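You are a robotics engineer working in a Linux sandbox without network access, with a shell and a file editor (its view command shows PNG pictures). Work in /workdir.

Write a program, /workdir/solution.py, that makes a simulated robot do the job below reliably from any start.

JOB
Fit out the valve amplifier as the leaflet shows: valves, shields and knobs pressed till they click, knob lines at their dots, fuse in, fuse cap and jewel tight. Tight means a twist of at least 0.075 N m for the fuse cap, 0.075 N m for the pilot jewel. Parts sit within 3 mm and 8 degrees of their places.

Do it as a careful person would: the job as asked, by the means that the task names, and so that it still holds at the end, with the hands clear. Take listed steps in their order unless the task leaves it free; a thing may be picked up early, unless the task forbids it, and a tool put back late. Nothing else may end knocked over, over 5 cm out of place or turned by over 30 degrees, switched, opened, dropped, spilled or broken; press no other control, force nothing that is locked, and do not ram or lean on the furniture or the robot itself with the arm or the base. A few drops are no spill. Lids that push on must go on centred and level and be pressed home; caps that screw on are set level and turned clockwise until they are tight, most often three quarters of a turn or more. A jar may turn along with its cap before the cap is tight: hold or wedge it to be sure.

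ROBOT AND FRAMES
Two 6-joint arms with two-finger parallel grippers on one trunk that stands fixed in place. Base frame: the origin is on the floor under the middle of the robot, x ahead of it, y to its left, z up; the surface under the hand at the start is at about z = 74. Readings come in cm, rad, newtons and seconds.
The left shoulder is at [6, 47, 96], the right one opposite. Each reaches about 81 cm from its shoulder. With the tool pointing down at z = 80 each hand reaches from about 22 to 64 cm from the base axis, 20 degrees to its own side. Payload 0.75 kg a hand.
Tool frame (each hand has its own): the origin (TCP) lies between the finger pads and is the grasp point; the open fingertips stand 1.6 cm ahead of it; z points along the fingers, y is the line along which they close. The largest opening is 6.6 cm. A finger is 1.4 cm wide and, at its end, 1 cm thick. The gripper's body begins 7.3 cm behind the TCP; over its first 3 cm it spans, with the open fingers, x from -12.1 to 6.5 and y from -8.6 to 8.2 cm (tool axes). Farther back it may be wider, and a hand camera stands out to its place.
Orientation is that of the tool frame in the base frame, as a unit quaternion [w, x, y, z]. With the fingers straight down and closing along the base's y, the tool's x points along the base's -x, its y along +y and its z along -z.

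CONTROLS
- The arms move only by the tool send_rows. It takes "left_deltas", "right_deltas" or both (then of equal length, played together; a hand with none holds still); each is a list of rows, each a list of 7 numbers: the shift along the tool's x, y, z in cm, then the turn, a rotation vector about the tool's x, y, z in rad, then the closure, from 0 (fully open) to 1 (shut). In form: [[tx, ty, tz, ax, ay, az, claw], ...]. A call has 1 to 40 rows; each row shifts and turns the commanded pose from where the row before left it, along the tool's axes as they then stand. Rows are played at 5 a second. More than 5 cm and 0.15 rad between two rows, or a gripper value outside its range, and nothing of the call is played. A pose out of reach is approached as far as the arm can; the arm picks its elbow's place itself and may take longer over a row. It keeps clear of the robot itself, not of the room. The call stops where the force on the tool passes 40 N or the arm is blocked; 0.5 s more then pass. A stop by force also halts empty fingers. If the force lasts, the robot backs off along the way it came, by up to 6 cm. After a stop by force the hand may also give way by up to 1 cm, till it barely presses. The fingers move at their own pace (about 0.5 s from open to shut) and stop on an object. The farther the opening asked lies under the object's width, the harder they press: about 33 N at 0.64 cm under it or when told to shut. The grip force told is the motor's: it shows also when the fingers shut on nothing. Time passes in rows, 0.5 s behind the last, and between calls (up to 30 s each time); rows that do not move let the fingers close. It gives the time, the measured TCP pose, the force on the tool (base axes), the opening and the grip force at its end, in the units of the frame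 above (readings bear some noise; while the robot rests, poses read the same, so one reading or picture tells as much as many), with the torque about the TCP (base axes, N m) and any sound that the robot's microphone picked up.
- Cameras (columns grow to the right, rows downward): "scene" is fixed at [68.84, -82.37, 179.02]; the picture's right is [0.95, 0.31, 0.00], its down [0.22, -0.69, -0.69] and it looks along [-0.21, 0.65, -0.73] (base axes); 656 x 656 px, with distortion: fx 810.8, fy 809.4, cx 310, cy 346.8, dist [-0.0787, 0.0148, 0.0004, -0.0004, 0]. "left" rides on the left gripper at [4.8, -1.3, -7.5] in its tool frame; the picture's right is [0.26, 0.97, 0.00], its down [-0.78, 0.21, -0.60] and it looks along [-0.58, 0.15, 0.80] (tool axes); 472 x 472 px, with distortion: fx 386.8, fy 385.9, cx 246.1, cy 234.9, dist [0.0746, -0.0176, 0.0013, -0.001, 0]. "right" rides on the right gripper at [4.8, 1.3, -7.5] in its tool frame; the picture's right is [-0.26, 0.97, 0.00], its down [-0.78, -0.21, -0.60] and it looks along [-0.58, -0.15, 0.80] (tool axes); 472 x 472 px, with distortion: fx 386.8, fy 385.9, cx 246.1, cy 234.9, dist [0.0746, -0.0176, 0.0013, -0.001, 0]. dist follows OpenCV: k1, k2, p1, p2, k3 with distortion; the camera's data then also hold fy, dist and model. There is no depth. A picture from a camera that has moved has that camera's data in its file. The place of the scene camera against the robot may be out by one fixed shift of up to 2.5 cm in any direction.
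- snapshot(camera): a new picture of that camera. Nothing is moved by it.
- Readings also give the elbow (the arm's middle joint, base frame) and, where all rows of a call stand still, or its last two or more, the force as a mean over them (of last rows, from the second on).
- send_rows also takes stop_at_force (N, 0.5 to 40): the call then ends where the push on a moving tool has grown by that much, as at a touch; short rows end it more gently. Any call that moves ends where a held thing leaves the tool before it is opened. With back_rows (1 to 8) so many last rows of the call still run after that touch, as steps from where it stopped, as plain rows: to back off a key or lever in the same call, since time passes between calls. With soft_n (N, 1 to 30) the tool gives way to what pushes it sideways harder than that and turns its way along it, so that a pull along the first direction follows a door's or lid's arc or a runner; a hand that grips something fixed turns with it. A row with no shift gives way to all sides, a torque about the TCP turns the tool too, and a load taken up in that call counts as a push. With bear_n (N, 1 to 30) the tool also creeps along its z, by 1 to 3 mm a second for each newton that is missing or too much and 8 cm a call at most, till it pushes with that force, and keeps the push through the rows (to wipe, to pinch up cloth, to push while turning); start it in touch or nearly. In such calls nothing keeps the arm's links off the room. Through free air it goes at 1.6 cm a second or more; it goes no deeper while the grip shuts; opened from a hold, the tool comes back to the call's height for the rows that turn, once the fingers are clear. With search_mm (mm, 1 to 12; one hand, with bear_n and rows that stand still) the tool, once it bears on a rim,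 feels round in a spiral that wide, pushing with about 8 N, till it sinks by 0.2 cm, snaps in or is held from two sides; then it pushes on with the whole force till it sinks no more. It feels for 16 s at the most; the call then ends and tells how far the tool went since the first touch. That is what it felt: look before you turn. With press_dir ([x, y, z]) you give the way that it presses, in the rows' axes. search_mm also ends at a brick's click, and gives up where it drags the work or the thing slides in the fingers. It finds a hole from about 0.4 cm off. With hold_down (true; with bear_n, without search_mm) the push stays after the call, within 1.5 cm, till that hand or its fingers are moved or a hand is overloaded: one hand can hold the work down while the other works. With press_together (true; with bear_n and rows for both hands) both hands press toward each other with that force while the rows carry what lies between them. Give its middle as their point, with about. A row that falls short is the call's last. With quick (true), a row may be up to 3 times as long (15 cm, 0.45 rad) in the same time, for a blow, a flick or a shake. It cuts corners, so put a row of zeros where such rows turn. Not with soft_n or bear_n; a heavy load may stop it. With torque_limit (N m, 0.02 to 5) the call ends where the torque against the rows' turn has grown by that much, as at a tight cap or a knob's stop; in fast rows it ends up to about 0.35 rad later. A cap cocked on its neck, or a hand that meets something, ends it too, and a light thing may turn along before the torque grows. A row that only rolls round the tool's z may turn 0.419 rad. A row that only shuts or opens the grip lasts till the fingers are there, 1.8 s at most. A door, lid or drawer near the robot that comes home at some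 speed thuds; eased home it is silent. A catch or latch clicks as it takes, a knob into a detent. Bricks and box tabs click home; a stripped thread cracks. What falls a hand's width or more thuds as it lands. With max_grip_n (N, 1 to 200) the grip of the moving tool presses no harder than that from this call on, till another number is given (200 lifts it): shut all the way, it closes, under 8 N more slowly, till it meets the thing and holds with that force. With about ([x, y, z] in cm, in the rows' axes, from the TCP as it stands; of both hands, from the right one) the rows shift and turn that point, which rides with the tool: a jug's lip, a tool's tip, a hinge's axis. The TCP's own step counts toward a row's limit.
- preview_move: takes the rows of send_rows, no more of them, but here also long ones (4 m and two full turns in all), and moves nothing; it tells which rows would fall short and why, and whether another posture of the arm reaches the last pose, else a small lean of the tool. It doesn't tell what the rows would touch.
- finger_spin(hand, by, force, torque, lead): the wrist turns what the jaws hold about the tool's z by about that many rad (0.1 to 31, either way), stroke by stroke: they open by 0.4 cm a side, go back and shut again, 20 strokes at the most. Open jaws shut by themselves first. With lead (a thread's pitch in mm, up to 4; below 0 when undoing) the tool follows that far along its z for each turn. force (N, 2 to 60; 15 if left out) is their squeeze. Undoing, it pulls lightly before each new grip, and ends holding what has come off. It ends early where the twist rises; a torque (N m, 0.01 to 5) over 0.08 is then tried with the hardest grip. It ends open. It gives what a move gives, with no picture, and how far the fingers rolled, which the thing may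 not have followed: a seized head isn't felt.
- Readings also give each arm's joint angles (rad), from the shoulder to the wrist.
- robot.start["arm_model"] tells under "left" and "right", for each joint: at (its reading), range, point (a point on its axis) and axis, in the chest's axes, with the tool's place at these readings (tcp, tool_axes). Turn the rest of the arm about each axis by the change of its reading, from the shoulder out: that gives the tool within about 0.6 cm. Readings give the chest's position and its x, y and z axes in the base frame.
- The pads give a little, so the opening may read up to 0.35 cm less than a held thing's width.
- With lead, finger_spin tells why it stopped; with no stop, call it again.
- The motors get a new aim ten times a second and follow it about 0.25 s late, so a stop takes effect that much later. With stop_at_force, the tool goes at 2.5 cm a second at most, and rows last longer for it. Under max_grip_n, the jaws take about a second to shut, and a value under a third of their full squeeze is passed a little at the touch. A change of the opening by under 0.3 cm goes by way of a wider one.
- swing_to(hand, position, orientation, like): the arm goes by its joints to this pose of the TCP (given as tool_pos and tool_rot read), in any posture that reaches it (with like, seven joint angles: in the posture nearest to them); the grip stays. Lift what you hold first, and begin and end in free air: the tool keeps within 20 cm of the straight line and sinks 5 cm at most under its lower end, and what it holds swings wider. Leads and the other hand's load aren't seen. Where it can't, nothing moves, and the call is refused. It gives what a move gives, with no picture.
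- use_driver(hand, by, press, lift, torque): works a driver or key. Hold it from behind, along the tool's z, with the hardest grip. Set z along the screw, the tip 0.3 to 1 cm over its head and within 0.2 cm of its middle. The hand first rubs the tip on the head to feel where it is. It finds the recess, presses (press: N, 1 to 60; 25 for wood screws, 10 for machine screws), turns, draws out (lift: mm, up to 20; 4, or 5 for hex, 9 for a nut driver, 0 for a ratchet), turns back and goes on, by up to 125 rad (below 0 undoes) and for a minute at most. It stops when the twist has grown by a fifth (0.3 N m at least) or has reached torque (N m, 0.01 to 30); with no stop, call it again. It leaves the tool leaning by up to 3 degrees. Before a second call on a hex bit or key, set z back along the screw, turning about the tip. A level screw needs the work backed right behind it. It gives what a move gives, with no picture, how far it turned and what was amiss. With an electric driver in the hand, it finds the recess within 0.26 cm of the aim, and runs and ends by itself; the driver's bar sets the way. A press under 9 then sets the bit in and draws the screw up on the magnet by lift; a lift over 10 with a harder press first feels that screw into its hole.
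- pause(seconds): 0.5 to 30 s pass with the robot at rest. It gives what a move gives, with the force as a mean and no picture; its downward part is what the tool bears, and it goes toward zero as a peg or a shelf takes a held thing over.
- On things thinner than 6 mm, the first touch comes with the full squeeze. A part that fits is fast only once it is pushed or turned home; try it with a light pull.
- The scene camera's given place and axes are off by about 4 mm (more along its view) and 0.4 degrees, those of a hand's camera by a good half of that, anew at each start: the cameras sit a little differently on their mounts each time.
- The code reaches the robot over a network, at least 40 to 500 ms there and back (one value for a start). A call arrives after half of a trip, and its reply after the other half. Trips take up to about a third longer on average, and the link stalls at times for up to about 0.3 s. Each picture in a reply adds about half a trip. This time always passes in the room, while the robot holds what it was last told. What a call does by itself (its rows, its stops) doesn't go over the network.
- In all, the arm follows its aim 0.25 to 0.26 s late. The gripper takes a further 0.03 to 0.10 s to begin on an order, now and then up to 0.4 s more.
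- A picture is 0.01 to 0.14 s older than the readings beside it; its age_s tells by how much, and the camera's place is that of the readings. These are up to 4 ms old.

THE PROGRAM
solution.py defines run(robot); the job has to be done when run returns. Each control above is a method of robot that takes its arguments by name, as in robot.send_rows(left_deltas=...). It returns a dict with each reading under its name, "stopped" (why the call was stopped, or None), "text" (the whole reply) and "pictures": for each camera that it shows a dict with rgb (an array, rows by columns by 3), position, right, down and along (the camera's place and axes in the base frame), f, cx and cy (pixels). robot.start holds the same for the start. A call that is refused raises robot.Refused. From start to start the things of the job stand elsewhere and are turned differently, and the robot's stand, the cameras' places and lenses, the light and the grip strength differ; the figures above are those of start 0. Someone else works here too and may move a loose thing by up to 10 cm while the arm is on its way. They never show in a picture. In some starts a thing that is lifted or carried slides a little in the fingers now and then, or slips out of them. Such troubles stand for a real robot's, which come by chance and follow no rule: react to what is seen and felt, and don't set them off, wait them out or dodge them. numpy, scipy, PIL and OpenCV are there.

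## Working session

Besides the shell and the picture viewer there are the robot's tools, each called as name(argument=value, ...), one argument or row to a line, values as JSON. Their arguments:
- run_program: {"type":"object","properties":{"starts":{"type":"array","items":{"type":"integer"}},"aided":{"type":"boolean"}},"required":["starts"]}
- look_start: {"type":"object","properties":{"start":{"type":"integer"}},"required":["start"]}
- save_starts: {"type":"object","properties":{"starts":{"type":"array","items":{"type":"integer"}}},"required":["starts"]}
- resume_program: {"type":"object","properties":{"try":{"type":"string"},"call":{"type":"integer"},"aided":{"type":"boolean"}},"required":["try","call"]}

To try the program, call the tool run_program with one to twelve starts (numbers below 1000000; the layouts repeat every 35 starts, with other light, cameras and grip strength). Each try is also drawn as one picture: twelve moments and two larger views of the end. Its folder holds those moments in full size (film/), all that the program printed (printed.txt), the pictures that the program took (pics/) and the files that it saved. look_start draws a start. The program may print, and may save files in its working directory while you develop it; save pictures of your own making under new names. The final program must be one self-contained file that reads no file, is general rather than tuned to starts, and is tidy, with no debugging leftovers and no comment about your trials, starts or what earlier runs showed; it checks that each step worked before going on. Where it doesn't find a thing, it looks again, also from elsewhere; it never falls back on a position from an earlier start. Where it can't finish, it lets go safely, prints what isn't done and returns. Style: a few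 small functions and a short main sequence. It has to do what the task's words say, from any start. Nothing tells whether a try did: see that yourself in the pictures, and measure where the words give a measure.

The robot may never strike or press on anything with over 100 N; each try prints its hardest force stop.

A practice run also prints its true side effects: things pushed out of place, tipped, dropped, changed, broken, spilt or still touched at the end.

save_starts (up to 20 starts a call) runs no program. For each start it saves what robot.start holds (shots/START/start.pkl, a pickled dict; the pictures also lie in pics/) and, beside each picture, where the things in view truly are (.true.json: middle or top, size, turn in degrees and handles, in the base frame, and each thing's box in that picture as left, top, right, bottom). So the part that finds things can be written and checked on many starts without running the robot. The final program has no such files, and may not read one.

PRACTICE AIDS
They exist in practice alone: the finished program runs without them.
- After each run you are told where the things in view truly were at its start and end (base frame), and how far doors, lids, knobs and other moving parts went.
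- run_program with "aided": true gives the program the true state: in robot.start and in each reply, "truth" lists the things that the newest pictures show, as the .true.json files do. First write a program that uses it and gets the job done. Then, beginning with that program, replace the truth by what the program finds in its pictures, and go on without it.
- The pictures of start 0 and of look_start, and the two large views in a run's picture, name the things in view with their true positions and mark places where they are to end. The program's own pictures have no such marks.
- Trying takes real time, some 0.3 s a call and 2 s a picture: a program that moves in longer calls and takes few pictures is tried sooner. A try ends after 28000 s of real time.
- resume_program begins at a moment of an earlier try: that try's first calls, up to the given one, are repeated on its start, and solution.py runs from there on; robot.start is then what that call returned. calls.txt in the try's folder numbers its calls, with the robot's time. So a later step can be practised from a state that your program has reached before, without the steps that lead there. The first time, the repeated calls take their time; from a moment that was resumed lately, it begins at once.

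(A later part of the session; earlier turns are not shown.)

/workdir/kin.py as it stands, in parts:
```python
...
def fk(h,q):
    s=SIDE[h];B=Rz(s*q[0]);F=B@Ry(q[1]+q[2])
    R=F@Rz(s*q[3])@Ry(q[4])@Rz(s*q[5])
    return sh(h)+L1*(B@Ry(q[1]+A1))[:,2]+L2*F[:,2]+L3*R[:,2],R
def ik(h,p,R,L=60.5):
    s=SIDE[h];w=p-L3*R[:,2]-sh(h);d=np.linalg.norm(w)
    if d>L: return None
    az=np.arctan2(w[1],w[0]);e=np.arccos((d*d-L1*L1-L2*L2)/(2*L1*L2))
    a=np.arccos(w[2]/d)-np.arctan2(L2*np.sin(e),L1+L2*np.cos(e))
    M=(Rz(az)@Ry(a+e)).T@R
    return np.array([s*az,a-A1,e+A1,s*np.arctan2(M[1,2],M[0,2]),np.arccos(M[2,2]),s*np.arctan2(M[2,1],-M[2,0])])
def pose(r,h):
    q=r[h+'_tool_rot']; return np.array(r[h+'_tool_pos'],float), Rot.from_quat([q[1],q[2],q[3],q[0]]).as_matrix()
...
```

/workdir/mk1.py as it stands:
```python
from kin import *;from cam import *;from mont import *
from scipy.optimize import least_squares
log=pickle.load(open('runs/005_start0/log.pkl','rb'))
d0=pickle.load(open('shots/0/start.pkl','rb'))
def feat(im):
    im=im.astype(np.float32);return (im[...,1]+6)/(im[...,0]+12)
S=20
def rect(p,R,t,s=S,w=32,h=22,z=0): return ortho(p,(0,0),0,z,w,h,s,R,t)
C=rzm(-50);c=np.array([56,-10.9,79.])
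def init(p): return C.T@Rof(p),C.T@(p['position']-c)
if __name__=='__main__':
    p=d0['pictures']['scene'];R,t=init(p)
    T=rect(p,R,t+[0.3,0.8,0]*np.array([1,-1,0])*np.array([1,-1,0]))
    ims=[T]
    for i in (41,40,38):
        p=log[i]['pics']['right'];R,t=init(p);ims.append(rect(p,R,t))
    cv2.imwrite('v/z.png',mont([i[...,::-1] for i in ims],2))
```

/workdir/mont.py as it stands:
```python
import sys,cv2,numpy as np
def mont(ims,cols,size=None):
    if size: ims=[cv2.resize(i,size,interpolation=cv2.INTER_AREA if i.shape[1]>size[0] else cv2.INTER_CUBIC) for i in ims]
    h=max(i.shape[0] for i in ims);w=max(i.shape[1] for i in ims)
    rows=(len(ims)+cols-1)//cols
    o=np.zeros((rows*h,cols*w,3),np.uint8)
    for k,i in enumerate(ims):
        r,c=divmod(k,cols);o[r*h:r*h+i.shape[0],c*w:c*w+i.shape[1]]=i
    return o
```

```bash
cd /workdir; cat mk2.py an2.py; python - <<'E'
import pickle,numpy as np,cv2
W,T,obs=pickle.load(open('model0.pkl','rb'))
print(W);print(T.shape,T.dtype,T.min(),T.max())
cv2.imwrite('v/z.png',np.clip(T*255/np.percentile(T,99.5),0,255).astype(np.uint8))
E
```

```text
from mk1 import *
W=[(-11.4,-8,1.5),(-6.4,-8,1.3),(-1.8,-8,1.4),(2.8,-8,1.9),(7.4,-8,2.0),(12,-8,1.9),(-11.2,-2.25,1.3),(-4.4,-2.15,1.5),(2.8,-2.15,1.5),(10,-2.15,1.5),(-4.4,3.2,1.4),(.85,3.2,1.8),(5.7,3.2,1.8)]
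W=[(x,y,w,.45) for x,y,w in W]+[(-6.4+4.6*i,-4.05,.6,.55) for i in range(5)]
W=np.array(W)
S=30
def px(x,y): return (x+16)*S-.5,(11-y)*S-.5
def cut(T,x,y,w,h,m=0):
    return cv2.getRectSubPix(T,(2*int(w*S)+1+2*m,2*int(h*S)+1+2*m),px(x,y))
def match(T,I,P,m,thr):
    o=[]
    for k,(x,y,w,h) in enumerate(W):
        a=cut(T,x,y,w,h);b=cut(I,*P[k],w,h,m)
        r=cv2.matchTemplate(b,a,cv2.TM_CCOEFF_NORMED);j,i=np.unravel_index(r.argmax(),r.shape)
        if r[j,i]>thr and 0<i<2*m and 0<j<2*m:
            dx=.5*(r[j,i-1]-r[j,i+1])/(r[j,i-1]-2*r[j,i]+r[j,i+1]);dy=.5*(r[j-1,i]-r[j+1,i])/(r[j-1,i]-2*r[j,i]+r[j+1,i])
            o.append((k,P[k][0]+(i+dx-m)/S,P[k][1]-(j+dy-m)/S,r[j,i]))
    return np.array(o)
def pnp(p,R,t,X,uv,pr=1):
    def f(v): return np.r_[(proj(p,X,R@rv(v[:3]),t+v[3:])-uv).ravel(),pr*v[:3]*10,pr*v[3:]*.5]
    s=least_squares(f,np.zeros(6),loss='cauchy',f_scale=1.0);v=s.x
    return R@rv(v[:3]),t+v[3:],np.linalg.norm(s.fun[:-6].reshape(-1,2),axis=1)
p=d0['pictures']['scene'];R,t=init(p)
im=rect(p,R,t+[.3,.8,0],20)
M=cv2.getAffineTransform(np.float32([[38,368],[600,368],[600,8]]),np.float32([px(-14,-9),px(14,-9),px(14,9)]))
T=feat(cv2.warpAffine(im,M,(32*S,22*S),flags=cv2.INTER_CUBIC))
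V=[]
for i,e in enumerate(log):
    for c,p in e['pics'].items():
        if c!='scene' and i not in (47,48,57,59,61,50): V.append([i,p,*init(p)])
for c in ['right']: p=d0['pictures'][c];V.append([-1,p,*init(p)])
P=W[:,:2].copy()
for it in range(4):
    obs=[]
    for v in V:
        i,p,R,t=v
        for m in ([60,20,8] if it==0 else [12,5]):
            I=feat(rect(p,R,t,S))
            if it==0: I=cv2.GaussianBlur(I,(0,0),2.5)
            o=match(T,I,P,m,.55 if it==0 else .8)
            if m==60:
                d=o[:,1:3]-P[o[:,0].astype(int)];n=(np.linalg.norm(d[:,None]-d[None],axis=2)<.5).sum(1);o=o[np.linalg.norm(d-d[n.argmax()],axis=1)<.7]
            if len(o)<2: break
            k=o[:,0].astype(int);uv=proj(p,np.c_[o[:,1:3],0*k],R,t)
            R,t,res=pnp(p,R,t,np.c_[P[k],0*k],uv,.3)
        v[2:]=R,t
        print(it,i,len(o),(res<1).sum(),np.median(res).round(2),end=' | ')
        if (res<1.5).sum()>=5: obs.append((v,k[res<1.5],uv[res<1.5]))
    print()
    def f(x):
        Q=P+x[:36].reshape(-1,2);o=[(Q-W[:,:2]).ravel()*1]
        o.append((Q[13:]-W[13:,:2]).ravel()*300)
        for j,(v,k,uv) in enumerate(obs):
            y=x[36+6*j:42+6*j];o.append((proj(v[1],np.c_[Q[k],0*k],v[2]@rv(y[:3]),v[3]+y[3:])-uv).ravel())
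        return np.concatenate(o)
    s=least_squares(f,np.zeros(36+6*len(obs)),loss="soft_l1",f_scale=.3,max_nfev=15,x_scale="jac");x=s.x;P=P+x[:36].reshape(-1,2)
    print('rms',np.sqrt(np.mean(s.fun[46:]**2)));print((P-W[:,:2]).round(2).tolist())
    for j,(v,k,uv) in enumerate(obs):
        y=x[36+6*j:42+6*j];v[2:]=v[2]@rv(y[:3]),v[3]+y[3:]
    # template
    W[:13,:2]=P[:13];P=W[:,:2].copy()
    Is=[feat(rect(v[1],v[2],v[3],S)) for v,_,_ in obs]
    T=np.zeros_like(T)
    for k,(x,y,w,h) in enumerate(W):
        u,vv=px(x,y);sl=np.s_[int(vv-h*S-3):int(vv+h*S+5),int(u-w*S-3):int(u+w*S+5)];st=[];wt=[]
        for I,(v,ks,uv) in zip(Is,obs):
            if k in ks:
                a=I[sl];lo,hi=np.percentile(a,[25,98]);st.append((a-lo)/(hi-lo));dd=v[3]-[x,y,0];wt.append(dd[2]/np.linalg.norm(dd)**2)
        b=np.argsort(wt)[::-1][:5];T[sl]=np.median([st[j] for j in b],0)
cv2.imwrite('v/z.png',np.clip(T*255,0,255))
pickle.dump((W,T,[(v[0],v[1],v[2],v[3],k,uv) for v,k,uv in obs]),open('model0.pkl','wb'))
from kin import *;from cam import *
from scipy.optimize import least_squares
np.set_printoptions(linewidth=200,suppress=True,precision=2)
W,T,obs=pickle.load(open('model0.pkl','rb'))
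log=pickle.load(open('runs/005_start0/log.pkl','rb'));d0=pickle.load(open('shots/0/start.pkl','rb'))
h='right'
P,Q=pose(d0,h);p=d0['pictures'][h];Rm=Q.T@Rof(p);tm=Q.T@(p['position']-P)
u,_,vt=np.linalg.svd(Rm);Rm=u@vt
D=[]
for i,p,R,t,k,uv in obs:
    if i>=0 and log[i]['h']!=h: continue
    u,_,vt=np.linalg.svd(Rof(p));Q=u@vt@Rm.T;P=p['position']-Q@tm
    q=ik(h,P,Q,61);qc=q if i<0 else ik(h,*log[i]['cmd']);qj=joints(d0 if i<0 else log[i]['r'],h)
    D.append((i,q,qc,R,t,len(k),qj))
def grav(q):
    a=np.sin(q[1]+A1);b=np.sin(q[1]+q[2]);c=np.sin(q[1]+q[2]+q[4])
    return np.array([0,a+.7*b+.25*c,b+.35*c,0,c,0])
for mode in range(4):
  def f(x,pr=False):
    o=[]
    for i,q,qc,R,t,n,qj in D:
        qq=q+x[:6]*.01+(grav(q)*x[17:23]*.01 if mode&1 else 0)+((qc-q)*x[23:29] if mode&2 else 0)
        P,Q=fk(h,qq);Rc=Q@Rm@rv(x[6:9]*.01);tc=P+Q@(tm+x[9:12])
        C=rzm(-50+x[12]);c=np.array([56,-10.9,79.])+x[13:16]
        Rt=C@R;tt=C@t*(1+x[16]*.01)+c
        e=np.r_[tt-Rt@Rm.T@tm-(tc-Rc@Rm.T@tm),vr(Rt@Rc.T)*20]
        if pr: print(i,n,e[:3]*10,np.degrees(e[3:]/20),((qc-q)*1000).round(0))
        o.append(e/.05)
    return np.r_[np.concatenate(o),x[:6]/5,x[6:9]/.5,x[9:12]/.2,x[12]/.5,x[13:15]/.05,x[15],x[16],x[17:23]/3,x[23:29]]
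  s=least_squares(f,np.zeros(29));x=s.x
  print(mode,'rms mm',np.sqrt(np.mean(s.fun[:-29]**2))*.5,'off',x[:6],'mount',x[6:12],'ch',x[12:17],'g',x[17:23],'b',x[23:])
  if mode in(1,3): f(x,True)
[[-11.37453952  -8.00459104   1.5          0.45      ]
 [ -6.39520016  -8.00482379   1.3          0.45      ]
 [ -1.79785067  -7.98257838   1.4          0.45      ]
 [  2.80066879  -7.97762877   1.9          0.45      ]
 [  7.39513752  -7.9737884    2.           0.45      ]
 [ 11.98050149  -7.96925024   1.9          0.45      ]
 [-11.19539577  -2.28855008   1.3          0.45      ]
 [ -4.38869026  -2.18493292   1.5          0.45      ]
 [  2.80102497  -2.18055887   1.5          0.45      ]
 [  9.98396101  -2.17045814   1.5          0.45      ]
 [ -4.38024981   3.13642237   1.4          0.45      ]
 [  0.86070327   3.14915974   1.8          0.45      ]
 [  5.70834086   3.13775382   1.8          0.45      ]
 [ -6.4         -4.05         0.6          0.55      ]
 [ -1.8         -4.05         0.6          0.55      ]
 [  2.8         -4.05         0.6          0.55      ]
 [  7.4         -4.05         0.6          0.55      ]
 [ 12.          -4.05         0.6          0.55      ]]
(660, 960) float32 -0.24612308 1.1491624
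```

View /workdir/v/z.png

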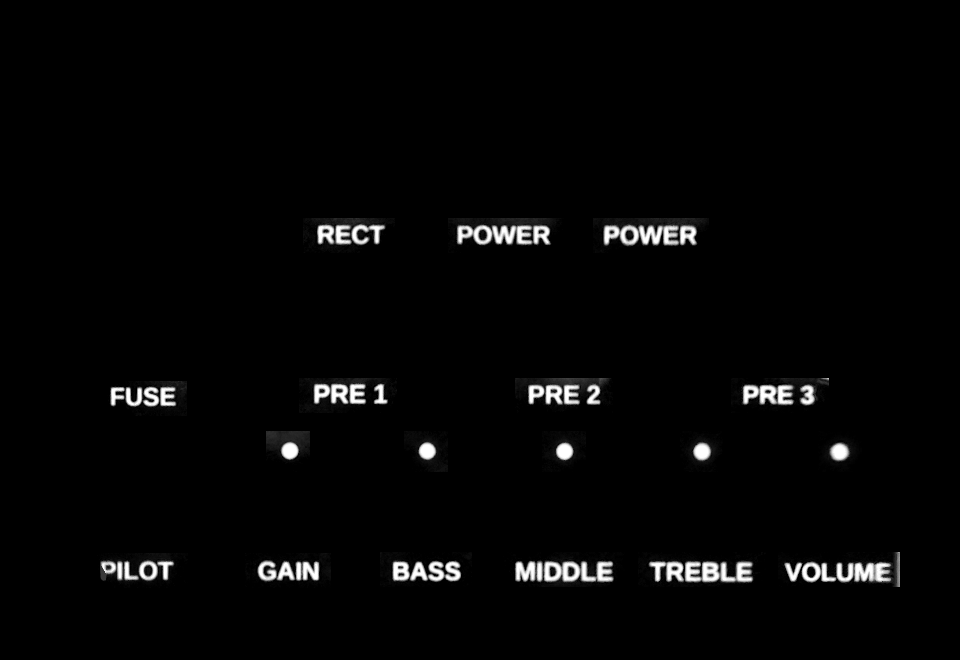

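```bash
cd /workdir; cat > an4.py <<'E'
from kin import *
np.set_printoptions(linewidth=200,suppress=True,precision=2)
for s in (14,11):
    log=pickle.load(open(f'runs/008_start{s}/log.pkl','rb'))[0]
    for i,e in enumerate(log):
        if e['h']!='left': continue
        r=e['r'];p,R=pose(r,'left');q=ik('left',p,R,61)
        print(s,i,e['tag'][:5],p,fk('left',e['cmd'])[0],np.array(r['left_contact_force']),q,r['stopped'] and r['stopped'][:20])
        if i>22: break
E
python an4.py; grep -n -i "stop" runs/008_start14/calls.txt runs/008_start11/calls.txt | cut -c1-300; sed -n 30,44p runs/008_start14/calls.txt | cut -c1-200
```

```text
14 16 v [33.54 28.76 95.  ] [33.66 28.9  95.04] [ 6.7 -4.6  1.6] [ 0.57 -0.29  2.34  0.04  0.6   2.82] None
14 17 v [47.11 30.78 95.36] [47.47 30.81 95.04] [-10.4   2.5  -2.5] [0.37 0.05 1.96 0.03 0.64 2.84] None
14 18 v [58.24 26.82 96.15] [61.45 26.79 95.04] [16.  -4.1  5.3] [0.36 0.41 1.42 0.03 0.81 2.86] stopped in row 5 (le
14 19 v [58.27 13.81 96.91] [62.35 13.64 94.93] [-11.    7.   -1.4] [0.56 0.58 1.13 0.01 0.86 2.9 ] None
14 20 v [45.9  14.96 95.56] [49.7  14.91 95.04] [11.2 -8.8  0. ] [0.68 0.27 1.65 0.   0.74 2.92] None
14 21 v [31.34 11.1  96.33] [34.95 10.96 95.04] [  7.3 -10.4  -0.3] [ 0.97  0.03  1.94 -0.04  0.68  2.96] None
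14 22 v [36.31 -0.81 97.71] [40.   -1.04 95.04] [-7.1 12.6 -1.7] [ 1.01  0.41  1.36 -0.02  0.86  2.94] None
14 23 c [ 43.61 -12.22  97.13] [ 47.6  -12.36  94.5 ] [-9.5 17.6 -0.3] [ 1.01  0.76  0.95 -0.05  0.54  2.96] None
11 16 v [33.71 28.79 95.29] [33.66 28.9  95.04] [ 3.6 -4.   3.9] [ 0.58 -0.29  2.33  0.01  0.62  2.84] None
11 17 v [47.21 30.8  95.08] [47.47 30.81 95.04] [-12.    3.8  -2.8] [0.37 0.06 1.95 0.02 0.64 2.85] None
11 18 v [61.13 26.81 95.01] [61.45 26.79 95.04] [-17.3   6.1  -3.4] [0.35 0.52 1.26 0.02 0.87 2.86] None
11 19 v [62.31 13.88 94.9 ] [62.35 13.64 94.93] [-21.1  12.7  -4.6] [0.53 0.75 0.89 0.01 0.95 2.87] None
11 20 v [49.74 14.98 93.67] [49.7  14.91 95.04] [15.6 -9.7  0.4] [0.63 0.39 1.51 0.01 0.78 2.87] None
11 21 v [35.03 10.95 94.23] [34.95 10.96 95.04] [ 10.1 -11.    1. ] [0.89 0.14 1.87 0.   0.66 2.87] None
11 22 v [40.11 -0.74 94.95] [40.   -1.04 95.04] [-10.5  15.5  -3.7] [ 0.95  0.52  1.26 -0.    0.87  2.87] None
11 23 c [54.84 -1.42 95.64] [54.98 -1.52 95.64] [-19.7  18.7  -3.9] [0.78 0.86 0.69 0.   0.93 2.87] None
30 49.6 s send_rows
31 49.9 s snapshot
32 51.5 s send_rows
33 51.7 s snapshot
34 53.9 s send_rows
35 57.9 s send_rows
36 58.1 s snapshot
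37 60.1 s send_rows
38 60.3 s snapshot
39 62.1 s send_rows
40 62.3 s snapshot
41 64.2 s send_rows
42 64.3 s snapshot
43 66.4 s send_rows
44 66.7 s snapshot
```

```bash
cd /workdir; python - <<'E'
from mont import *
ims=[cv2.imread(f'shots/{s}/pics/000_scene.png') for s in (1,4,7,11,14,20)]
cv2.imwrite('v/z.png',mont(ims,3,(560,560)))
E
```

```text
(no output)
```

View /workdir/v/z.png

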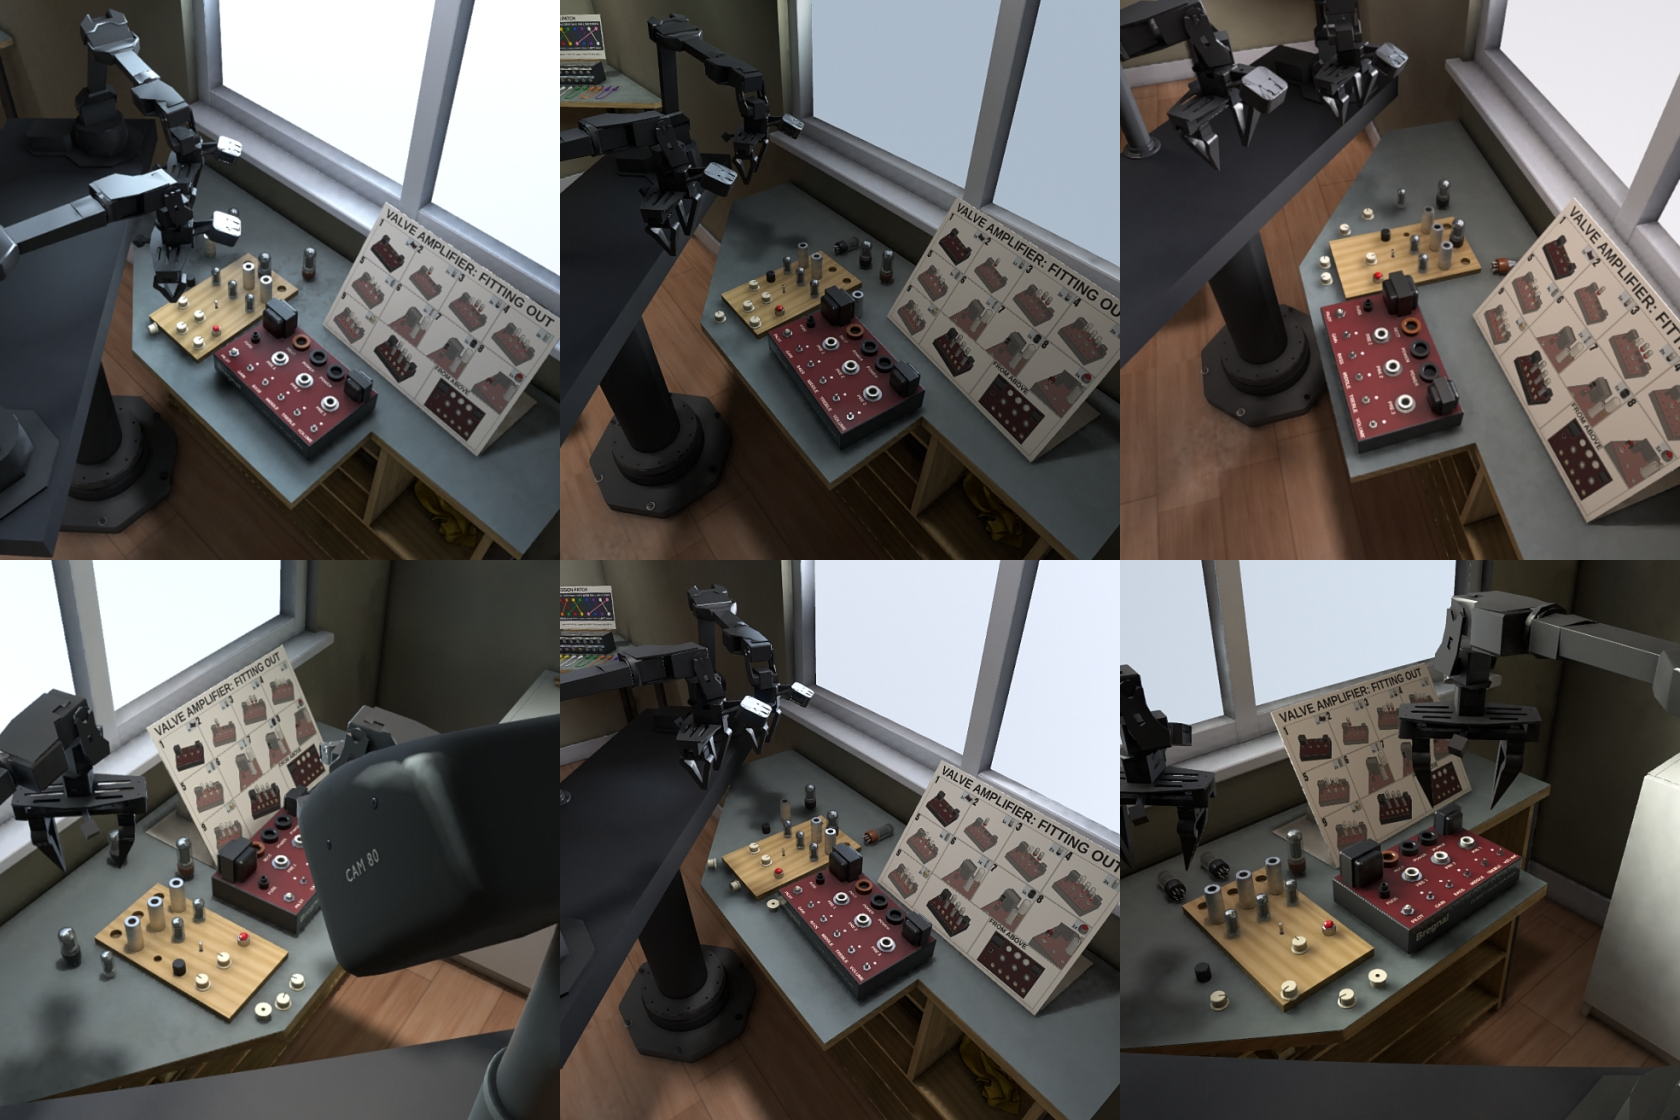

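```bash
cd /workdir; python - <<'E'
import pickle,numpy as np,cv2
W,T,obs=pickle.load(open('model0.pkl','rb'))
S=30
for x,y,w,h in W:
    u,v=(x+16)*S-.5,(11-y)*S-.5
    a=cv2.getRectSubPix(T,(2*int(w*S)+1,2*int(h*S)+1),(u,v));a=cv2.resize(a,None,fx=4,fy=4,interpolation=cv2.INTER_CUBIC)
    m=a>.5;ys,xs=np.nonzero(m);c=(np.array(a.shape)-1)/2
    x0,x1=(xs.min()-.5-c[1])/120+x,(xs.max()+.5-c[1])/120+x
    rowsum=m.sum(1);ys=np.nonzero(rowsum>rowsum.max()*.3)[0]
    y0,y1=y-(ys.max()+.5-c[0])/120,y-(ys.min()-.5-c[0])/120
    print(np.round(np.array([(x0+x1)/2,(y0+y1)/2,x1-x0,y1-y0])*.9828,3))
E
python - <<'E'
import pickle
d=pickle.load(open('/workdir/shots/0/start.pkl','rb'))
print(d.keys());p=d['pictures']['right'];print({k:v for k,v in p.items() if k!='rgb'})
E
```

```text
[-11.228  -7.879   2.359   0.581]
[-6.277 -7.896  1.982  0.581]
[-1.742 -7.903  2.211  0.606]
[ 2.761 -7.918  3.178  0.631]
[ 7.243 -7.923  3.358  0.631]
[11.725 -7.935  3.456  0.581]
[-11.036  -2.184   2.113   0.59 ]
[-4.235 -2.094  2.383  0.631]
[ 2.765 -2.118  2.334  0.606]
[ 9.788 -2.125  2.326  0.606]
[-4.227  3.128  2.187  0.598]
[0.776 3.115 3.006 0.581]
[5.573 3.104 3.022 0.598]
[-6.228 -3.96   0.549  0.516]
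[-1.728 -3.968  0.541  0.516]
[ 2.776 -3.976  0.541  0.516]
[ 7.277 -3.984  0.549  0.532]
[11.781 -3.997  0.581  0.524]
dict_keys(['stopped', 'text', 'time', 'left_tool_pos', 'left_tool_rot', 'left_contact_force', 'left_wrist_torque', 'left_opening', 'left_grip_force', 'left_joint angles', 'left_elbow', 'right_tool_pos', 'right_tool_rot', 'right_contact_force', 'right_wrist_torque', 'right_opening', 'right_grip_force', 'right_joint angles', 'right_elbow', 'chest position', 'chest axes', 'pictures', 'arm_model'])
{'position': array([ 29.74,  -7.12, 108.32]), 'right': array([ 0.254 ,  0.9672, -0.0132]), 'down': array([ 0.7809, -0.1969,  0.5928]), 'along': array([ 0.5707, -0.1608, -0.8052]), 'f': 386.8, 'cx': 246.1, 'cy': 234.9, 'fy': 385.9, 'dist': array([ 0.0746, -0.0176,  0.0013, -0.001 ,  0.    ]), 'model': 'radial', 'age_s': 0.016}
```

```bash
mkdir -p /workdir/src; cd /workdir; cat > src/a_geom.py <<'E'
"""Fit out the valve amplifier. Lengths are in cm, angles in rad, poses are 4 x 4 matrices."""
import numpy as np
import cv2
from scipy.spatial.transform import Rotation

DEG = np.pi / 180
UP = np.array([0.0, 0.0, 1.0])


# ---------------------------------------------------------------- geometry

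def shift(x=0.0, y=0.0, z=0.0):
    T = np.tile(np.eye(4), np.broadcast(x, y, z).shape + (1, 1))
    T[..., 0, 3], T[..., 1, 3], T[..., 2, 3] = x, y, z
    return T


def turn(axis, angle):
    i, j = {'x': (1, 2), 'y': (2, 0), 'z': (0, 1)}[axis]
    T = np.tile(np.eye(4), np.shape(angle) + (1, 1))
    T[..., i, i] = T[..., j, j] = np.cos(angle)
    T[..., j, i], T[..., i, j] = np.sin(angle), -np.sin(angle)
    return T


def step(v):
    """The pose that shifts by v[:3] and turns by the rotation vector v[3:]."""
    T = shift(*v[:3])
    T[:3, :3] = cv2.Rodrigues(np.array(v[3:], float))[0]
    return T


def gap(A, B):
    """The step, in A's axes, that leads from A to B."""
    D = inv(A) @ B
    return np.r_[D[:3, 3], Rotation.from_matrix(D[:3, :3]).as_rotvec()]


def place(T, points):
    return np.asarray(points, float) @ np.swapaxes(T[..., :3, :3], -1, -2) + T[..., None, :3, 3]


def wrap(angle):
    return (angle + np.pi) % (2 * np.pi) - np.pi


inv, norm = np.linalg.inv, np.linalg.norm


# ---------------------------------------------------------------- kinematics

SIDE = {'left': -1, 'right': 1}
UPPER_ARM, FOREARM, HAND, ELBOW_SET = 30.587, 30.0, 19.975, 0.196
JOINT_MIN = np.array([-3.05, -1.815, 0.035, -3.05, -1.83, -3.05])
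JOINT_MAX = np.array([3.05, 1.222, 3.107, 3.05, 2.2, 3.05])


def shoulder(hand):
    return np.array([6.0, -47.0 * SIDE[hand], 96.0])


def forward(hand, q):
    s, q = SIDE[hand], np.moveaxis(q, -1, 0)
    return (shift(*shoulder(hand)) @ turn('z', s * q[0]) @ turn('y', q[1] + ELBOW_SET) @ shift(z=UPPER_ARM)
            @ turn('y', q[2] - ELBOW_SET) @ shift(z=FOREARM) @ turn('z', s * q[3]) @ turn('y', q[4])
            @ turn('z', s * q[5]) @ shift(z=HAND))


def inverse(hand, T):
    """Joint angles for tool poses; an arm that falls short comes out stretched straight."""
    s, wrist = SIDE[hand], T[..., :3, 3] - HAND * T[..., :3, 2] - shoulder(hand)
    far, waist = norm(wrist, axis=-1), np.arctan2(wrist[..., 1], wrist[..., 0])
    bend = np.arccos(np.clip((far ** 2 - UPPER_ARM ** 2 - FOREARM ** 2) / (2 * UPPER_ARM * FOREARM), -1, 1))
    lean = np.arccos(wrist[..., 2] / far) - np.arctan2(FOREARM * np.sin(bend), UPPER_ARM + FOREARM * np.cos(bend))
    M = turn('y', -lean - bend) @ turn('z', -waist) @ T
    return np.stack([s * waist, lean - ELBOW_SET, bend + ELBOW_SET, s * np.arctan2(M[..., 1, 2], M[..., 0, 2]),
                     np.arccos(np.clip(M[..., 2, 2], -1, 1)), s * np.arctan2(M[..., 2, 1], -M[..., 2, 0])], -1)


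def read_pose(reply, hand):
    T = shift(*reply[hand + '_tool_pos'])
    T[:3, :3] = Rotation.from_quat(np.roll(reply[hand + '_tool_rot'], -1)).as_matrix()
    return T


def camera_pose(picture):
    T = shift(*picture['position'])
    T[:3, :3] = Rotation.from_matrix(np.c_[picture['right'], picture['down'], picture['along']]).as_matrix()
    return T
E
cat > src/b_rig.py <<'E'


# ---------------------------------------------------------------- cameras and calibration

TABLE, PLATE = 74.0, 79.0
LABELS = [('PILOT', -11.23, -7.9, 2.36), ('GAIN', -6.28, -7.9, 1.98), ('BASS', -1.74, -7.9, 2.21),
          ('MIDDLE', 2.76, -7.9, 3.18), ('TREBLE', 7.24, -7.9, 3.36), ('VOLUME', 11.73, -7.9, 3.46),
          ('FUSE', -11.04, -2.2, 2.11), ('PRE 1', -4.23, -2.1, 2.38), ('PRE 2', 2.77, -2.1, 2.33),
          ('PRE 3', 9.79, -2.1, 2.33), ('RECT', -4.23, 3.12, 2.19), ('POWER', 0.78, 3.12, 3.01),
          ('POWER', 5.57, 3.12, 3.01)] + [('.', -6.22 + 4.5 * i, -3.97, 0.54) for i in range(5)]


class View:
    """A picture together with the best known pose of its camera."""

    def __init__(self, picture, pose):
        self.picture, self.pose, self.rgb = picture, pose, picture['rgb'].astype(np.float32)

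    def pixels(self, points, pose=None):
        pose, p = self.pose if pose is None else pose, self.picture
        local = (points - pose[:3, 3]) @ pose[:3, :3]
        x, y = (np.clip(local[..., i] / np.maximum(local[..., 2], 1e-3), -1.2, 1.2) for i in (0, 1))
        (k1, k2, p1, p2, k3), r = p['dist'], x * x + y * y
        bulge = 1 + r * (k1 + r * (k2 + r * k3))
        return np.stack([p['f'] * (x * bulge + 2 * p1 * x * y + p2 * (r + 2 * x * x)) + p['cx'],
                         p['fy'] * (y * bulge + 2 * p2 * x * y + p1 * (r + 2 * y * y)) + p['cy']], -1)

    def flat(self, image, frame, half_x, half_y, scale):
        """The image as it lies on the xy plane of a frame, with scale pixels to the cm."""
        x, y = np.meshgrid(*(np.arange(-round(h * scale), round(h * scale) + 1) / scale for h in (half_x, half_y)))
        uv = self.pixels(place(frame, np.stack([x, y, 0 * x], -1)))
        return cv2.remap(image, uv.astype(np.float32), None, cv2.INTER_LINEAR)


def lettering(text, width, scale):
    """A label of the chassis as a flat picture."""
    ink = np.zeros((120, 600), np.uint8)
    if text == '.':
        cv2.circle(ink, (60, 60), 50, 255, -1)
    cv2.putText(ink, text, (20, 80), cv2.FONT_HERSHEY_SIMPLEX, 2.0, 255, 8)
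    x, y, w, h = cv2.boundingRect(ink)
    ink = cv2.resize(ink[y:y + h, x:x + w][::-1], (round(width * 100), 54 if text == '.' else 60))
    ink = cv2.GaussianBlur(np.pad(ink, 60).astype(np.float32), (0, 0), 50 / scale + 2)
    size = [2 * round(half * scale) + 1 for half in (width / 2 + 0.2, 0.5)]
    warp = np.c_[np.eye(2) * 100 / scale, (np.array(ink.shape[::-1]) - 1) / 2 - (np.array(size) - 1) * 50 / scale]
    return cv2.warpAffine(ink, warp, size, flags=cv2.WARP_INVERSE_MAP | cv2.INTER_LINEAR)


def best_match(image, pattern):
    """Score and offset from the middle, in pixels, of the best match of a pattern."""
    score = np.pad(np.nan_to_num(cv2.matchTemplate(image, pattern, cv2.TM_CCOEFF_NORMED)), 1, constant_values=-1)
    j, i = np.unravel_index(score.argmax(), score.shape)
    fine = [(a - c) / (2 * (a - 2 * b + c) - 1e-9) for a, b, c in (score[j, i - 1:i + 2], score[j - 1:j + 2, i])]
    return score[j, i], np.array([i, j]) + fine - (np.array(score.shape[::-1]) - 1) / 2


def find_board(view, image, pattern, height, scale, around):
    """Score and pose (x, y, yaw) of a flat pattern anywhere within 36 cm of a point."""
    found = []
    for yaw in np.arange(-180, 180, 3) * DEG:
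        frame = shift(*around[:2], height) @ turn('z', yaw)
        score, offset = best_match(view.flat(image, frame, 36, 36, scale), pattern)
        found.append((score, np.r_[place(frame, [np.r_[offset / scale, 0]])[0, :2], yaw]))
    return max(found, key=lambda f: f[0])


def redness(rgb):
    return np.clip((rgb[..., 0] - rgb[..., 1]) / (rgb[..., 0] + rgb[..., 1] + 12), 0.05, 0.3)


def plate_pattern(scale):
    x, y = np.meshgrid(np.arange(-15.5, 15.51, 1 / scale), np.arange(-10.5, 10.51, 1 / scale))
    red = ((abs(x) < 14) & (abs(y) < 9) & ~((y > 2.5) & (abs(x) > 7.8))).astype(np.float32)
    for _, lx, ly, width in LABELS:
        red[(abs(x - lx) < width / 2) & (abs(y - ly) < 0.35)] = 0.2
    for sx, sy in [(0.8, 5.8), (5.6, 5.8), (-4.2, 0.2), (2.8, 0.2), (9.8, 0.2), (-11, -0.4)]:
        red[np.hypot(x - sx, y - sy) < 1.7] = 0
    return cv2.GaussianBlur(red, (0, 0), 1)


def find_labels(view, chassis, reach):
    """Places on the chassis and pixels of the labels seen within reach of where they are expected."""
    white, scale, found = (view.rgb[..., 1] + 6) / (view.rgb[..., 0] + 12), 10 if reach > 0.6 else 25, []
    for text, x, y, width in LABELS:
        frame = chassis @ shift(x, y)
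        ends = view.pixels(place(frame, [[-width / 2, 0, 0], [width / 2, 0, 0]]))
        if ends.min() < 3 or ends.max() > len(white) - 4 or (text == '.' and reach > 0.6):
            continue
        patch = view.flat(np.minimum(white, 1), frame, width / 2 + 0.2 + reach, 0.5 + reach, scale)
        score, offset = best_match(patch, lettering(text, width, scale))
        if score > (0.85 if text == '.' else 0.62) and abs(offset).max() < reach * scale - 1:
            found.append([x, y, 0, *view.pixels(place(frame, [np.r_[offset / scale, 0]]))[0], score])
    return np.array(found).reshape(-1, 6)


def solve(residual, x, spread, rounds=6):
    """Robust Gauss-Newton fit about a prior x with covariance spread: result, covariance, residuals."""
    prior, stiff, x = x, inv(spread), x.copy()
    for k in range(rounds):
        r = residual(x)
        J = np.array([residual(x + d) - r for d in np.eye(len(x)) * 1e-4]).T / 1e-4
        weight = 1 / (1 + (r / max(2.0, 2 * np.median(abs(r)))) ** 2)
        H = J.T * weight @ J + stiff
        x -= np.linalg.solve(H, J.T @ (weight * r) + stiff @ (x - prior))
    return x, inv(H), residual(x)


class Rig:
    """Kalman estimate of each arm's joint offsets and camera mount, and of the chassis pose."""
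    ARM = np.r_[0.02, 0.03, 0.03, 0.04, 0.06, 0.04, [0.2] * 3, [0.006] * 3]
    SHOT = np.r_[[0.03] * 3, [0.0015] * 3]

    def __init__(self, start):
        self.mount = {h: inv(read_pose(start, h)) @ camera_pose(start['pictures'][h]) for h in SIDE}
        self.x, self.spread = np.zeros(28), np.diag(np.r_[self.ARM, self.ARM, 3, 3, .001, 0.2] ** 2)
        self.x[26]=PLATE

    def offsets(self, hand, x=None):
        return (self.x if x is None else x)[12 * (hand == 'right'):][:12]

    def chassis(self, x=None):
        x = self.x if x is None else x
        return shift(*x[24:27]) @ turn('z', x[27])

    def tool(self, hand, q, x=None):
        return forward(hand, q + self.offsets(hand, x)[:6])

    def eye(self, hand, x=None):
        """The camera's pose in the tool frame."""
        return self.mount[hand] @ step(self.offsets(hand, x)[6:])

    def view(self, hand, picture):
        q = inverse(hand, camera_pose(picture) @ inv(self.mount[hand]))
        view = View(picture, self.tool(hand, q) @ self.eye(hand))
        view.hand, view.q, view.labels = hand, q, 0
        return view

    def learn(self, view, reaches=(0.4,)):
        """Refine the estimate and the view's pose by the labels in it; tells how many were found."""
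        n, guess = len(self.x), self.chassis()
        spread = np.diag(np.r_[np.zeros(n), self.SHOT ** 2])
        spread[:n, :n] = self.spread

        def camera(x):
            return self.tool(view.hand, view.q, x) @ self.eye(view.hand, x) @ step(x[n:])

        seen = view
        for reach in reaches:
            found = find_labels(seen, guess, reach)
            if len(found) < (4 if reach > 0.6 else 2):
                return 0
            x, after, misses = solve(lambda x: (view.pixels(place(self.chassis(x), found[:, :3]), camera(x))
                                                - found[:, 3:5]).ravel() / 0.3, np.r_[self.x, np.zeros(6)], spread)
            seen, guess = View(view.picture, camera(x)), self.chassis(x)
        good = int((norm(misses.reshape(-1, 2), axis=1) < 4).sum())
        view.found,view.misses,view.shot=found,misses.reshape(-1,2)*.3,x[n:]
        if good < max(2, 0.6 * len(found)):
            return 0
        self.x, self.spread, view.pose, view.labels = x[:n], after[:n, :n], seen.pose, good
        return good
E
cat > ld.py <<'E'
import glob,pickle,sys,time
for f in sorted(glob.glob('/workdir/src/[a-y]_*.py')): exec(compile(open(f).read(),f,'exec'))
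np.set_printoptions(linewidth=200,suppress=True,precision=2)
from mont import mont
def save(im,n='z'): cv2.imwrite(f'/workdir/v/{n}.png',np.clip(im,0,255).astype(np.uint8)[...,::-1] if im.ndim==3 else np.clip(im,0,255).astype(np.uint8))
E
cat > t1.py <<'E'
from ld import *
for s in (14,20,16,11):
    log,T,st=pickle.load(open(f'runs/008_start{s}/log.pkl','rb'))
    ch=[t for t in T if 'chassis' in t['name']][0]
    rig=Rig(st);first={'left':1,'right':1};t0=time.time()
    for i,e in enumerate(log):
        h=e['h']
        if e['tag']!='c': continue
        v=rig.view(h,e['pics'][h]);reach=(.4,)
        if first[h]:
            sc,p=find_board(v,cv2.GaussianBlur(redness(v.rgb),(0,0),2),plate_pattern(3),PLATE,3,[58,-15])
            print(' board',round(sc,2),p[:2],p[2]/DEG,ch['centre'],ch['yaw'])
            if h=='right': rig.x[[24,25,27]]=p
            else: v.pose=rig.chassis()@inv(shift(*p[:2],PLATE)@turn('z',p[2]))@v.pose
            reach=(1.5,.8,.4);first[h]=0
        else: reach=(1.5,.4)
        n=rig.learn(v,reach)
        print(s,i,h,n,*( (len(v.found),v.found[:,5].min().round(2),np.median(v.found[:,5]).round(2),np.sqrt(np.mean(v.misses**2)).round(2),v.shot/rig.SHOT) if hasattr(v,'found') else ()))
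    print(rig.x[24:27],rig.x[27]/DEG,ch['centre'],ch['yaw'],time.time()-t0);print(rig.x[:24].reshape(2,12)*np.r_[[100]*6,1,1,1,100,100,100]);print(np.sqrt(np.diag(rig.spread))[:24].reshape(2,12)*np.r_[[100]*6,1,1,1,100,100,100])
E
python t1.py
```

```text
 board 1.0 [56.11  8.17] 27.0 [58.1, -23.1, 79.7] -48.0
14 1 right 0
14 2 right 0
14 3 right 0
14 4 right 0
14 5 right 0
 board 1.0 [ 63.21 -46.83] -132.0 [58.1, -23.1, 79.7] -48.0
14 23 left 0
14 24 left 0
14 25 left 0
14 26 left 0
[56.11  8.17 79.  ] 27.0 [58.1, -23.1, 79.7] -48.0 2.5787765979766846
[[0. 0. 0. 0. 0. 0. 0. 0. 0. 0. 0. 0.]
 [0. 0. 0. 0. 0. 0. 0. 0. 0. 0. 0. 0.]]
[[2.  3.  3.  4.  6.  4.  0.2 0.2 0.2 0.6 0.6 0.6]
 [2.  3.  3.  4.  6.  4.  0.2 0.2 0.2 0.6 0.6 0.6]]
 board 1.0 [63.86 11.13] 12.0 [59.7, -26.3, 79.7] -45.0
20 1 right 0
20 2 right 0
20 3 right 0
20 4 right 0
20 5 right 0
 board 1.0 [ 88.73 -21.97] -63.0 [59.7, -26.3, 79.7] -45.0
20 23 left 0
20 24 left 0
20 25 left 0
20 26 left 0
[63.86 11.13 79.  ] 12.0 [59.7, -26.3, 79.7] -45.0 2.1916818618774414
[[0. 0. 0. 0. 0. 0. 0. 0. 0. 0. 0. 0.]
 [0. 0. 0. 0. 0. 0. 0. 0. 0. 0. 0. 0.]]
[[2.  3.  3.  4.  6.  4.  0.2 0.2 0.2 0.6 0.6 0.6]
 [2.  3.  3.  4.  6.  4.  0.2 0.2 0.2 0.6 0.6 0.6]]
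 board 1.0 [ 55.1  -39.35] -177.0 [58.4, -14.1, 79.7] -49.0
16 1 right 0
16 2 right 0
16 3 right 0
16 4 right 0
16 5 right 0
 board 1.0 [ 41.99 -40.68] -177.0 [58.4, -14.1, 79.7] -49.0
16 22 left 0
16 23 left 0
16 24 left 0
16 25 left 0
[ 55.1  -39.35  79.  ] -177.0 [58.4, -14.1, 79.7] -49.0 1.8458213806152344
[[0. 0. 0. 0. 0. 0. 0. 0. 0. 0. 0. 0.]
 [0. 0. 0. 0. 0. 0. 0. 0. 0. 0. 0. 0.]]
[[2.  3.  3.  4.  6.  4.  0.2 0.2 0.2 0.6 0.6 0.6]
 [2.  3.  3.  4.  6.  4.  0.2 0.2 0.2 0.6 0.6 0.6]]
 board 1.0 [ 69.83 -40.11] -180.0 [64.5, -8.5, 79.7] -43.0
11 1 right 0
11 2 right 0
11 3 right 0
11 4 right 0
11 5 right 0
 board 1.0 [ 50.85 -34.57] -177.0 [64.5, -8.5, 79.7] -43.0
11 23 left 0
11 24 left 0
11 25 left 0
11 26 left 0
[ 69.83 -40.11  79.  ] -180.0 [64.5, -8.5, 79.7] -43.0 1.7663843631744385
[[0. 0. 0. 0. 0. 0. 0. 0. 0. 0. 0. 0.]
 [0. 0. 0. 0. 0. 0. 0. 0. 0. 0. 0. 0.]]
[[2.  3.  3.  4.  6.  4.  0.2 0.2 0.2 0.6 0.6 0.6]
 [2.  3.  3.  4.  6.  4.  0.2 0.2 0.2 0.6 0.6 0.6]]
```

```bash
cd /workdir; python - <<'E'
import re
s=open('src/b_rig.py').read()
s=s.replace('''def best_match(image, pattern):
    """Score and offset from the middle, in pixels, of the best match of a pattern."""
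    score = np.pad(np.nan_to_num(cv2.matchTemplate(image, pattern, cv2.TM_CCOEFF_NORMED)), 1, constant_values=-1)
''','''def best_match(image, pattern):
    """Score and offset from the middle, in pixels, of the best match of a pattern."""
    grain = np.random.default_rng(0).normal(0, 0.004, image.shape).astype(np.float32)
    score = np.pad(cv2.matchTemplate(image + grain, pattern, cv2.TM_CCOEFF_NORMED), 1, constant_values=-1)
''')
s=s.replace("(rgb[..., 0] + rgb[..., 1] + 12), 0.05, 0.3)","(rgb[..., 0] + rgb[..., 1] + 12), 0.05, 0.3) - 0.1")
open('src/b_rig.py','w').write(s)
E
python t1.py
```

```text
 board 0.55 [ 58.38 -23.66] -48.0 [58.1, -23.1, 79.7] -48.0
14 1 right 12 12 0.78 0.91 0.25 [-0.   -0.01  0.01 -0.01  0.02  0.01]
14 2 right 9 9 0.79 0.91 0.28 [ 0.09 -0.09  0.26  0.14  0.08  0.13]
14 3 right 17 17 0.79 0.89 0.18 [ 0.1   0.49  0.5  -0.35  0.29 -0.3 ]
14 4 right 11 11 0.79 0.92 0.29 [-0.26 -0.21  1.06  0.38 -0.17  0.22]
14 5 right 13 13 0.64 0.91 0.25 [-0.22 -0.15  0.16 -0.08 -0.56 -0.15]
 board 0.63 [ 58.05 -22.49] -48.0 [58.1, -23.1, 79.7] -48.0
14 23 left 14 14 0.76 0.84 0.15 [-0.06  0.11 -0.    0.06  0.11  0.17]
14 24 left 16 16 0.68 0.75 0.12 [ 0.11 -0.06  0.11  0.06  0.19 -0.5 ]
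14 25 left 12 12 0.68 0.75 0.08 [ 0.01  0.07  0.07  0.1  -0.   -0.12]
14 26 left 4 4 0.63 0.65 0.11 [ 0.3   0.1  -0.12 -0.2   0.67 -0.16]
[ 58.8  -23.65  79.  ] -47.9991487393439 [58.1, -23.1, 79.7] -48.0 5.366971254348755
[[-0.92  1.13  0.33  3.67 -5.43 -7.28  0.07  0.24 -0.31 -0.07  0.09  0.24]
 [-1.74  1.   -0.65  1.57 -1.38 -2.09 -0.03 -0.1   0.57 -0.16  0.21  0.1 ]]
[[0.17 0.57 1.08 0.19 0.61 0.66 0.05 0.06 0.1  0.14 0.37 0.48]
 [0.34 0.46 0.5  0.13 0.09 0.67 0.04 0.05 0.08 0.12 0.37 0.48]]
 board 0.59 [ 59.86 -26.33] -45.0 [59.7, -26.3, 79.7] -45.0
20 1 right 13 13 0.79 0.93 0.18 [-0.   -0.01  0.01 -0.01 -0.    0.  ]
20 2 right 11 11 0.74 0.9 0.26 [-0.1   0.1  -0.22  0.04 -0.15  0.37]
20 3 right 17 17 0.7 0.9 0.19 [ 0.04 -0.17  0.24  0.28 -0.02 -0.13]
20 4 right 10 10 0.77 0.94 0.33 [ 0.23 -0.11  1.26  0.53  0.02  0.33]
20 5 right 14 14 0.78 0.93 0.24 [-0.42 -0.    0.25 -0.26 -0.71  0.01]
 board 0.62 [ 60.18 -27.34] -45.0 [59.7, -26.3, 79.7] -45.0
20 23 left 12 12 0.7 0.86 0.15 [-0.03  0.01  0.    0.    0.02  0.04]
20 24 left 16 16 0.71 0.82 0.12 [ 0.24  0.06 -0.04  0.03  0.18 -0.34]
20 25 left 13 13 0.64 0.75 0.1 [-0.1  -0.18 -0.03  0.19  0.08 -0.22]
20 26 left 0
[ 60.39 -25.86  79.  ] -44.27421194421432 [59.7, -26.3, 79.7] -45.0 5.044302463531494
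[[-1.8   1.01  0.55  1.09 -0.   -2.12  0.2  -0.18 -0.08  0.19  0.13  0.03]
 [ 0.45  0.85 -0.59 -0.4  -2.8   1.39  0.08 -0.14  0.03 -0.06 -0.12 -0.1 ]]
[[0.2  0.95 1.69 0.45 0.79 0.83 0.05 0.08 0.14 0.14 0.37 0.48]
 [0.3  0.45 0.5  0.13 0.09 0.66 0.04 0.05 0.08 0.12 0.37 0.48]]
 board 0.59 [ 59.23 -14.23] -51.0 [58.4, -14.1, 79.7] -49.0
16 1 right 13 13 0.7 0.93 0.17 [-0.   -0.    0.01  0.    0.02  0.01]
16 2 right 10 10 0.79 0.94 0.27 [-0.16 -0.01 -0.12  0.17  0.    0.16]
16 3 right 15 15 0.79 0.91 0.19 [ 0.03  0.26 -0.51 -0.28  0.14 -0.49]
16 4 right 12 12 0.81 0.93 0.29 [-0.2   0.04  1.51 -0.12 -0.03  0.18]
16 5 right 12 12 0.81 0.93 0.23 [ 0.44  0.11 -0.16 -0.13 -0.12 -0.02]
 board 0.61 [ 58.4  -13.19] -48.0 [58.4, -14.1, 79.7] -49.0
16 22 left 11 11 0.78 0.91 0.2 [-0.01  0.04  0.02  0.05  0.    0.08]
16 23 left 13 13 0.78 0.9 0.14 [-0.05 -0.07  0.14  0.02  0.08 -0.32]
16 24 left 18 18 0.69 0.86 0.11 [ 0.47 -0.52 -0.26  0.16  0.68 -0.13]
16 25 left 5 5 0.76 0.79 0.11 [ 0.11 -0.42  0.25  0.91 -0.07  0.08]
[ 58.93 -14.52  79.  ] -49.4609572124397 [58.4, -14.1, 79.7] -49.0 5.042050361633301
[[ 1.09  0.57  0.42 -0.89 -4.71 -4.89 -0.11 -0.05  0.25 -0.05  0.01  0.18]
 [-1.47  0.17  0.51  1.87 -1.08 -2.93 -0.22 -0.33 -0.11 -0.13  0.16  0.19]]
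[[0.19 0.59 1.23 0.18 0.7  0.72 0.05 0.07 0.12 0.16 0.37 0.48]
 [0.28 0.57 0.75 0.14 0.26 0.66 0.04 0.07 0.09 0.13 0.37 0.48]]
 board 0.52 [66.59 -4.65] -6.0 [64.5, -8.5, 79.7] -43.0
11 1 right 0
11 2 right 0
11 3 right 0
11 4 right 0
11 5 right 0
 board 0.58 [64.77 -8.84] -42.0 [64.5, -8.5, 79.7] -43.0
11 23 left 8 8 0.8 0.92 0.13 [-0.01  0.    0.01  0.01 -0.04 -0.03]
11 24 left 10 10 0.79 0.92 0.17 [-0.04 -0.24  0.53  0.13  0.3  -0.22]
11 25 left 18 18 0.73 0.85 0.12 [ 0.09 -0.6   0.07  0.58  0.15 -0.25]
11 26 left 0
[65.87 -7.34 79.  ] -41.480775754835335 [64.5, -8.5, 79.7] -43.0 3.8657734394073486
[[-2.26  2.09 -1.62 -0.43  0.57 -5.52  0.03 -0.04  0.25  0.35  0.21  0.28]
 [ 0.    0.    0.    0.    0.    0.    0.    0.    0.    0.    0.    0.  ]]
[[1.73 1.07 1.96 0.47 0.98 1.24 0.07 0.09 0.15 0.19 0.38 0.49]
 [2.   3.   3.   4.   6.   4.   0.2  0.2  0.2  0.6  0.6  0.6 ]]
```

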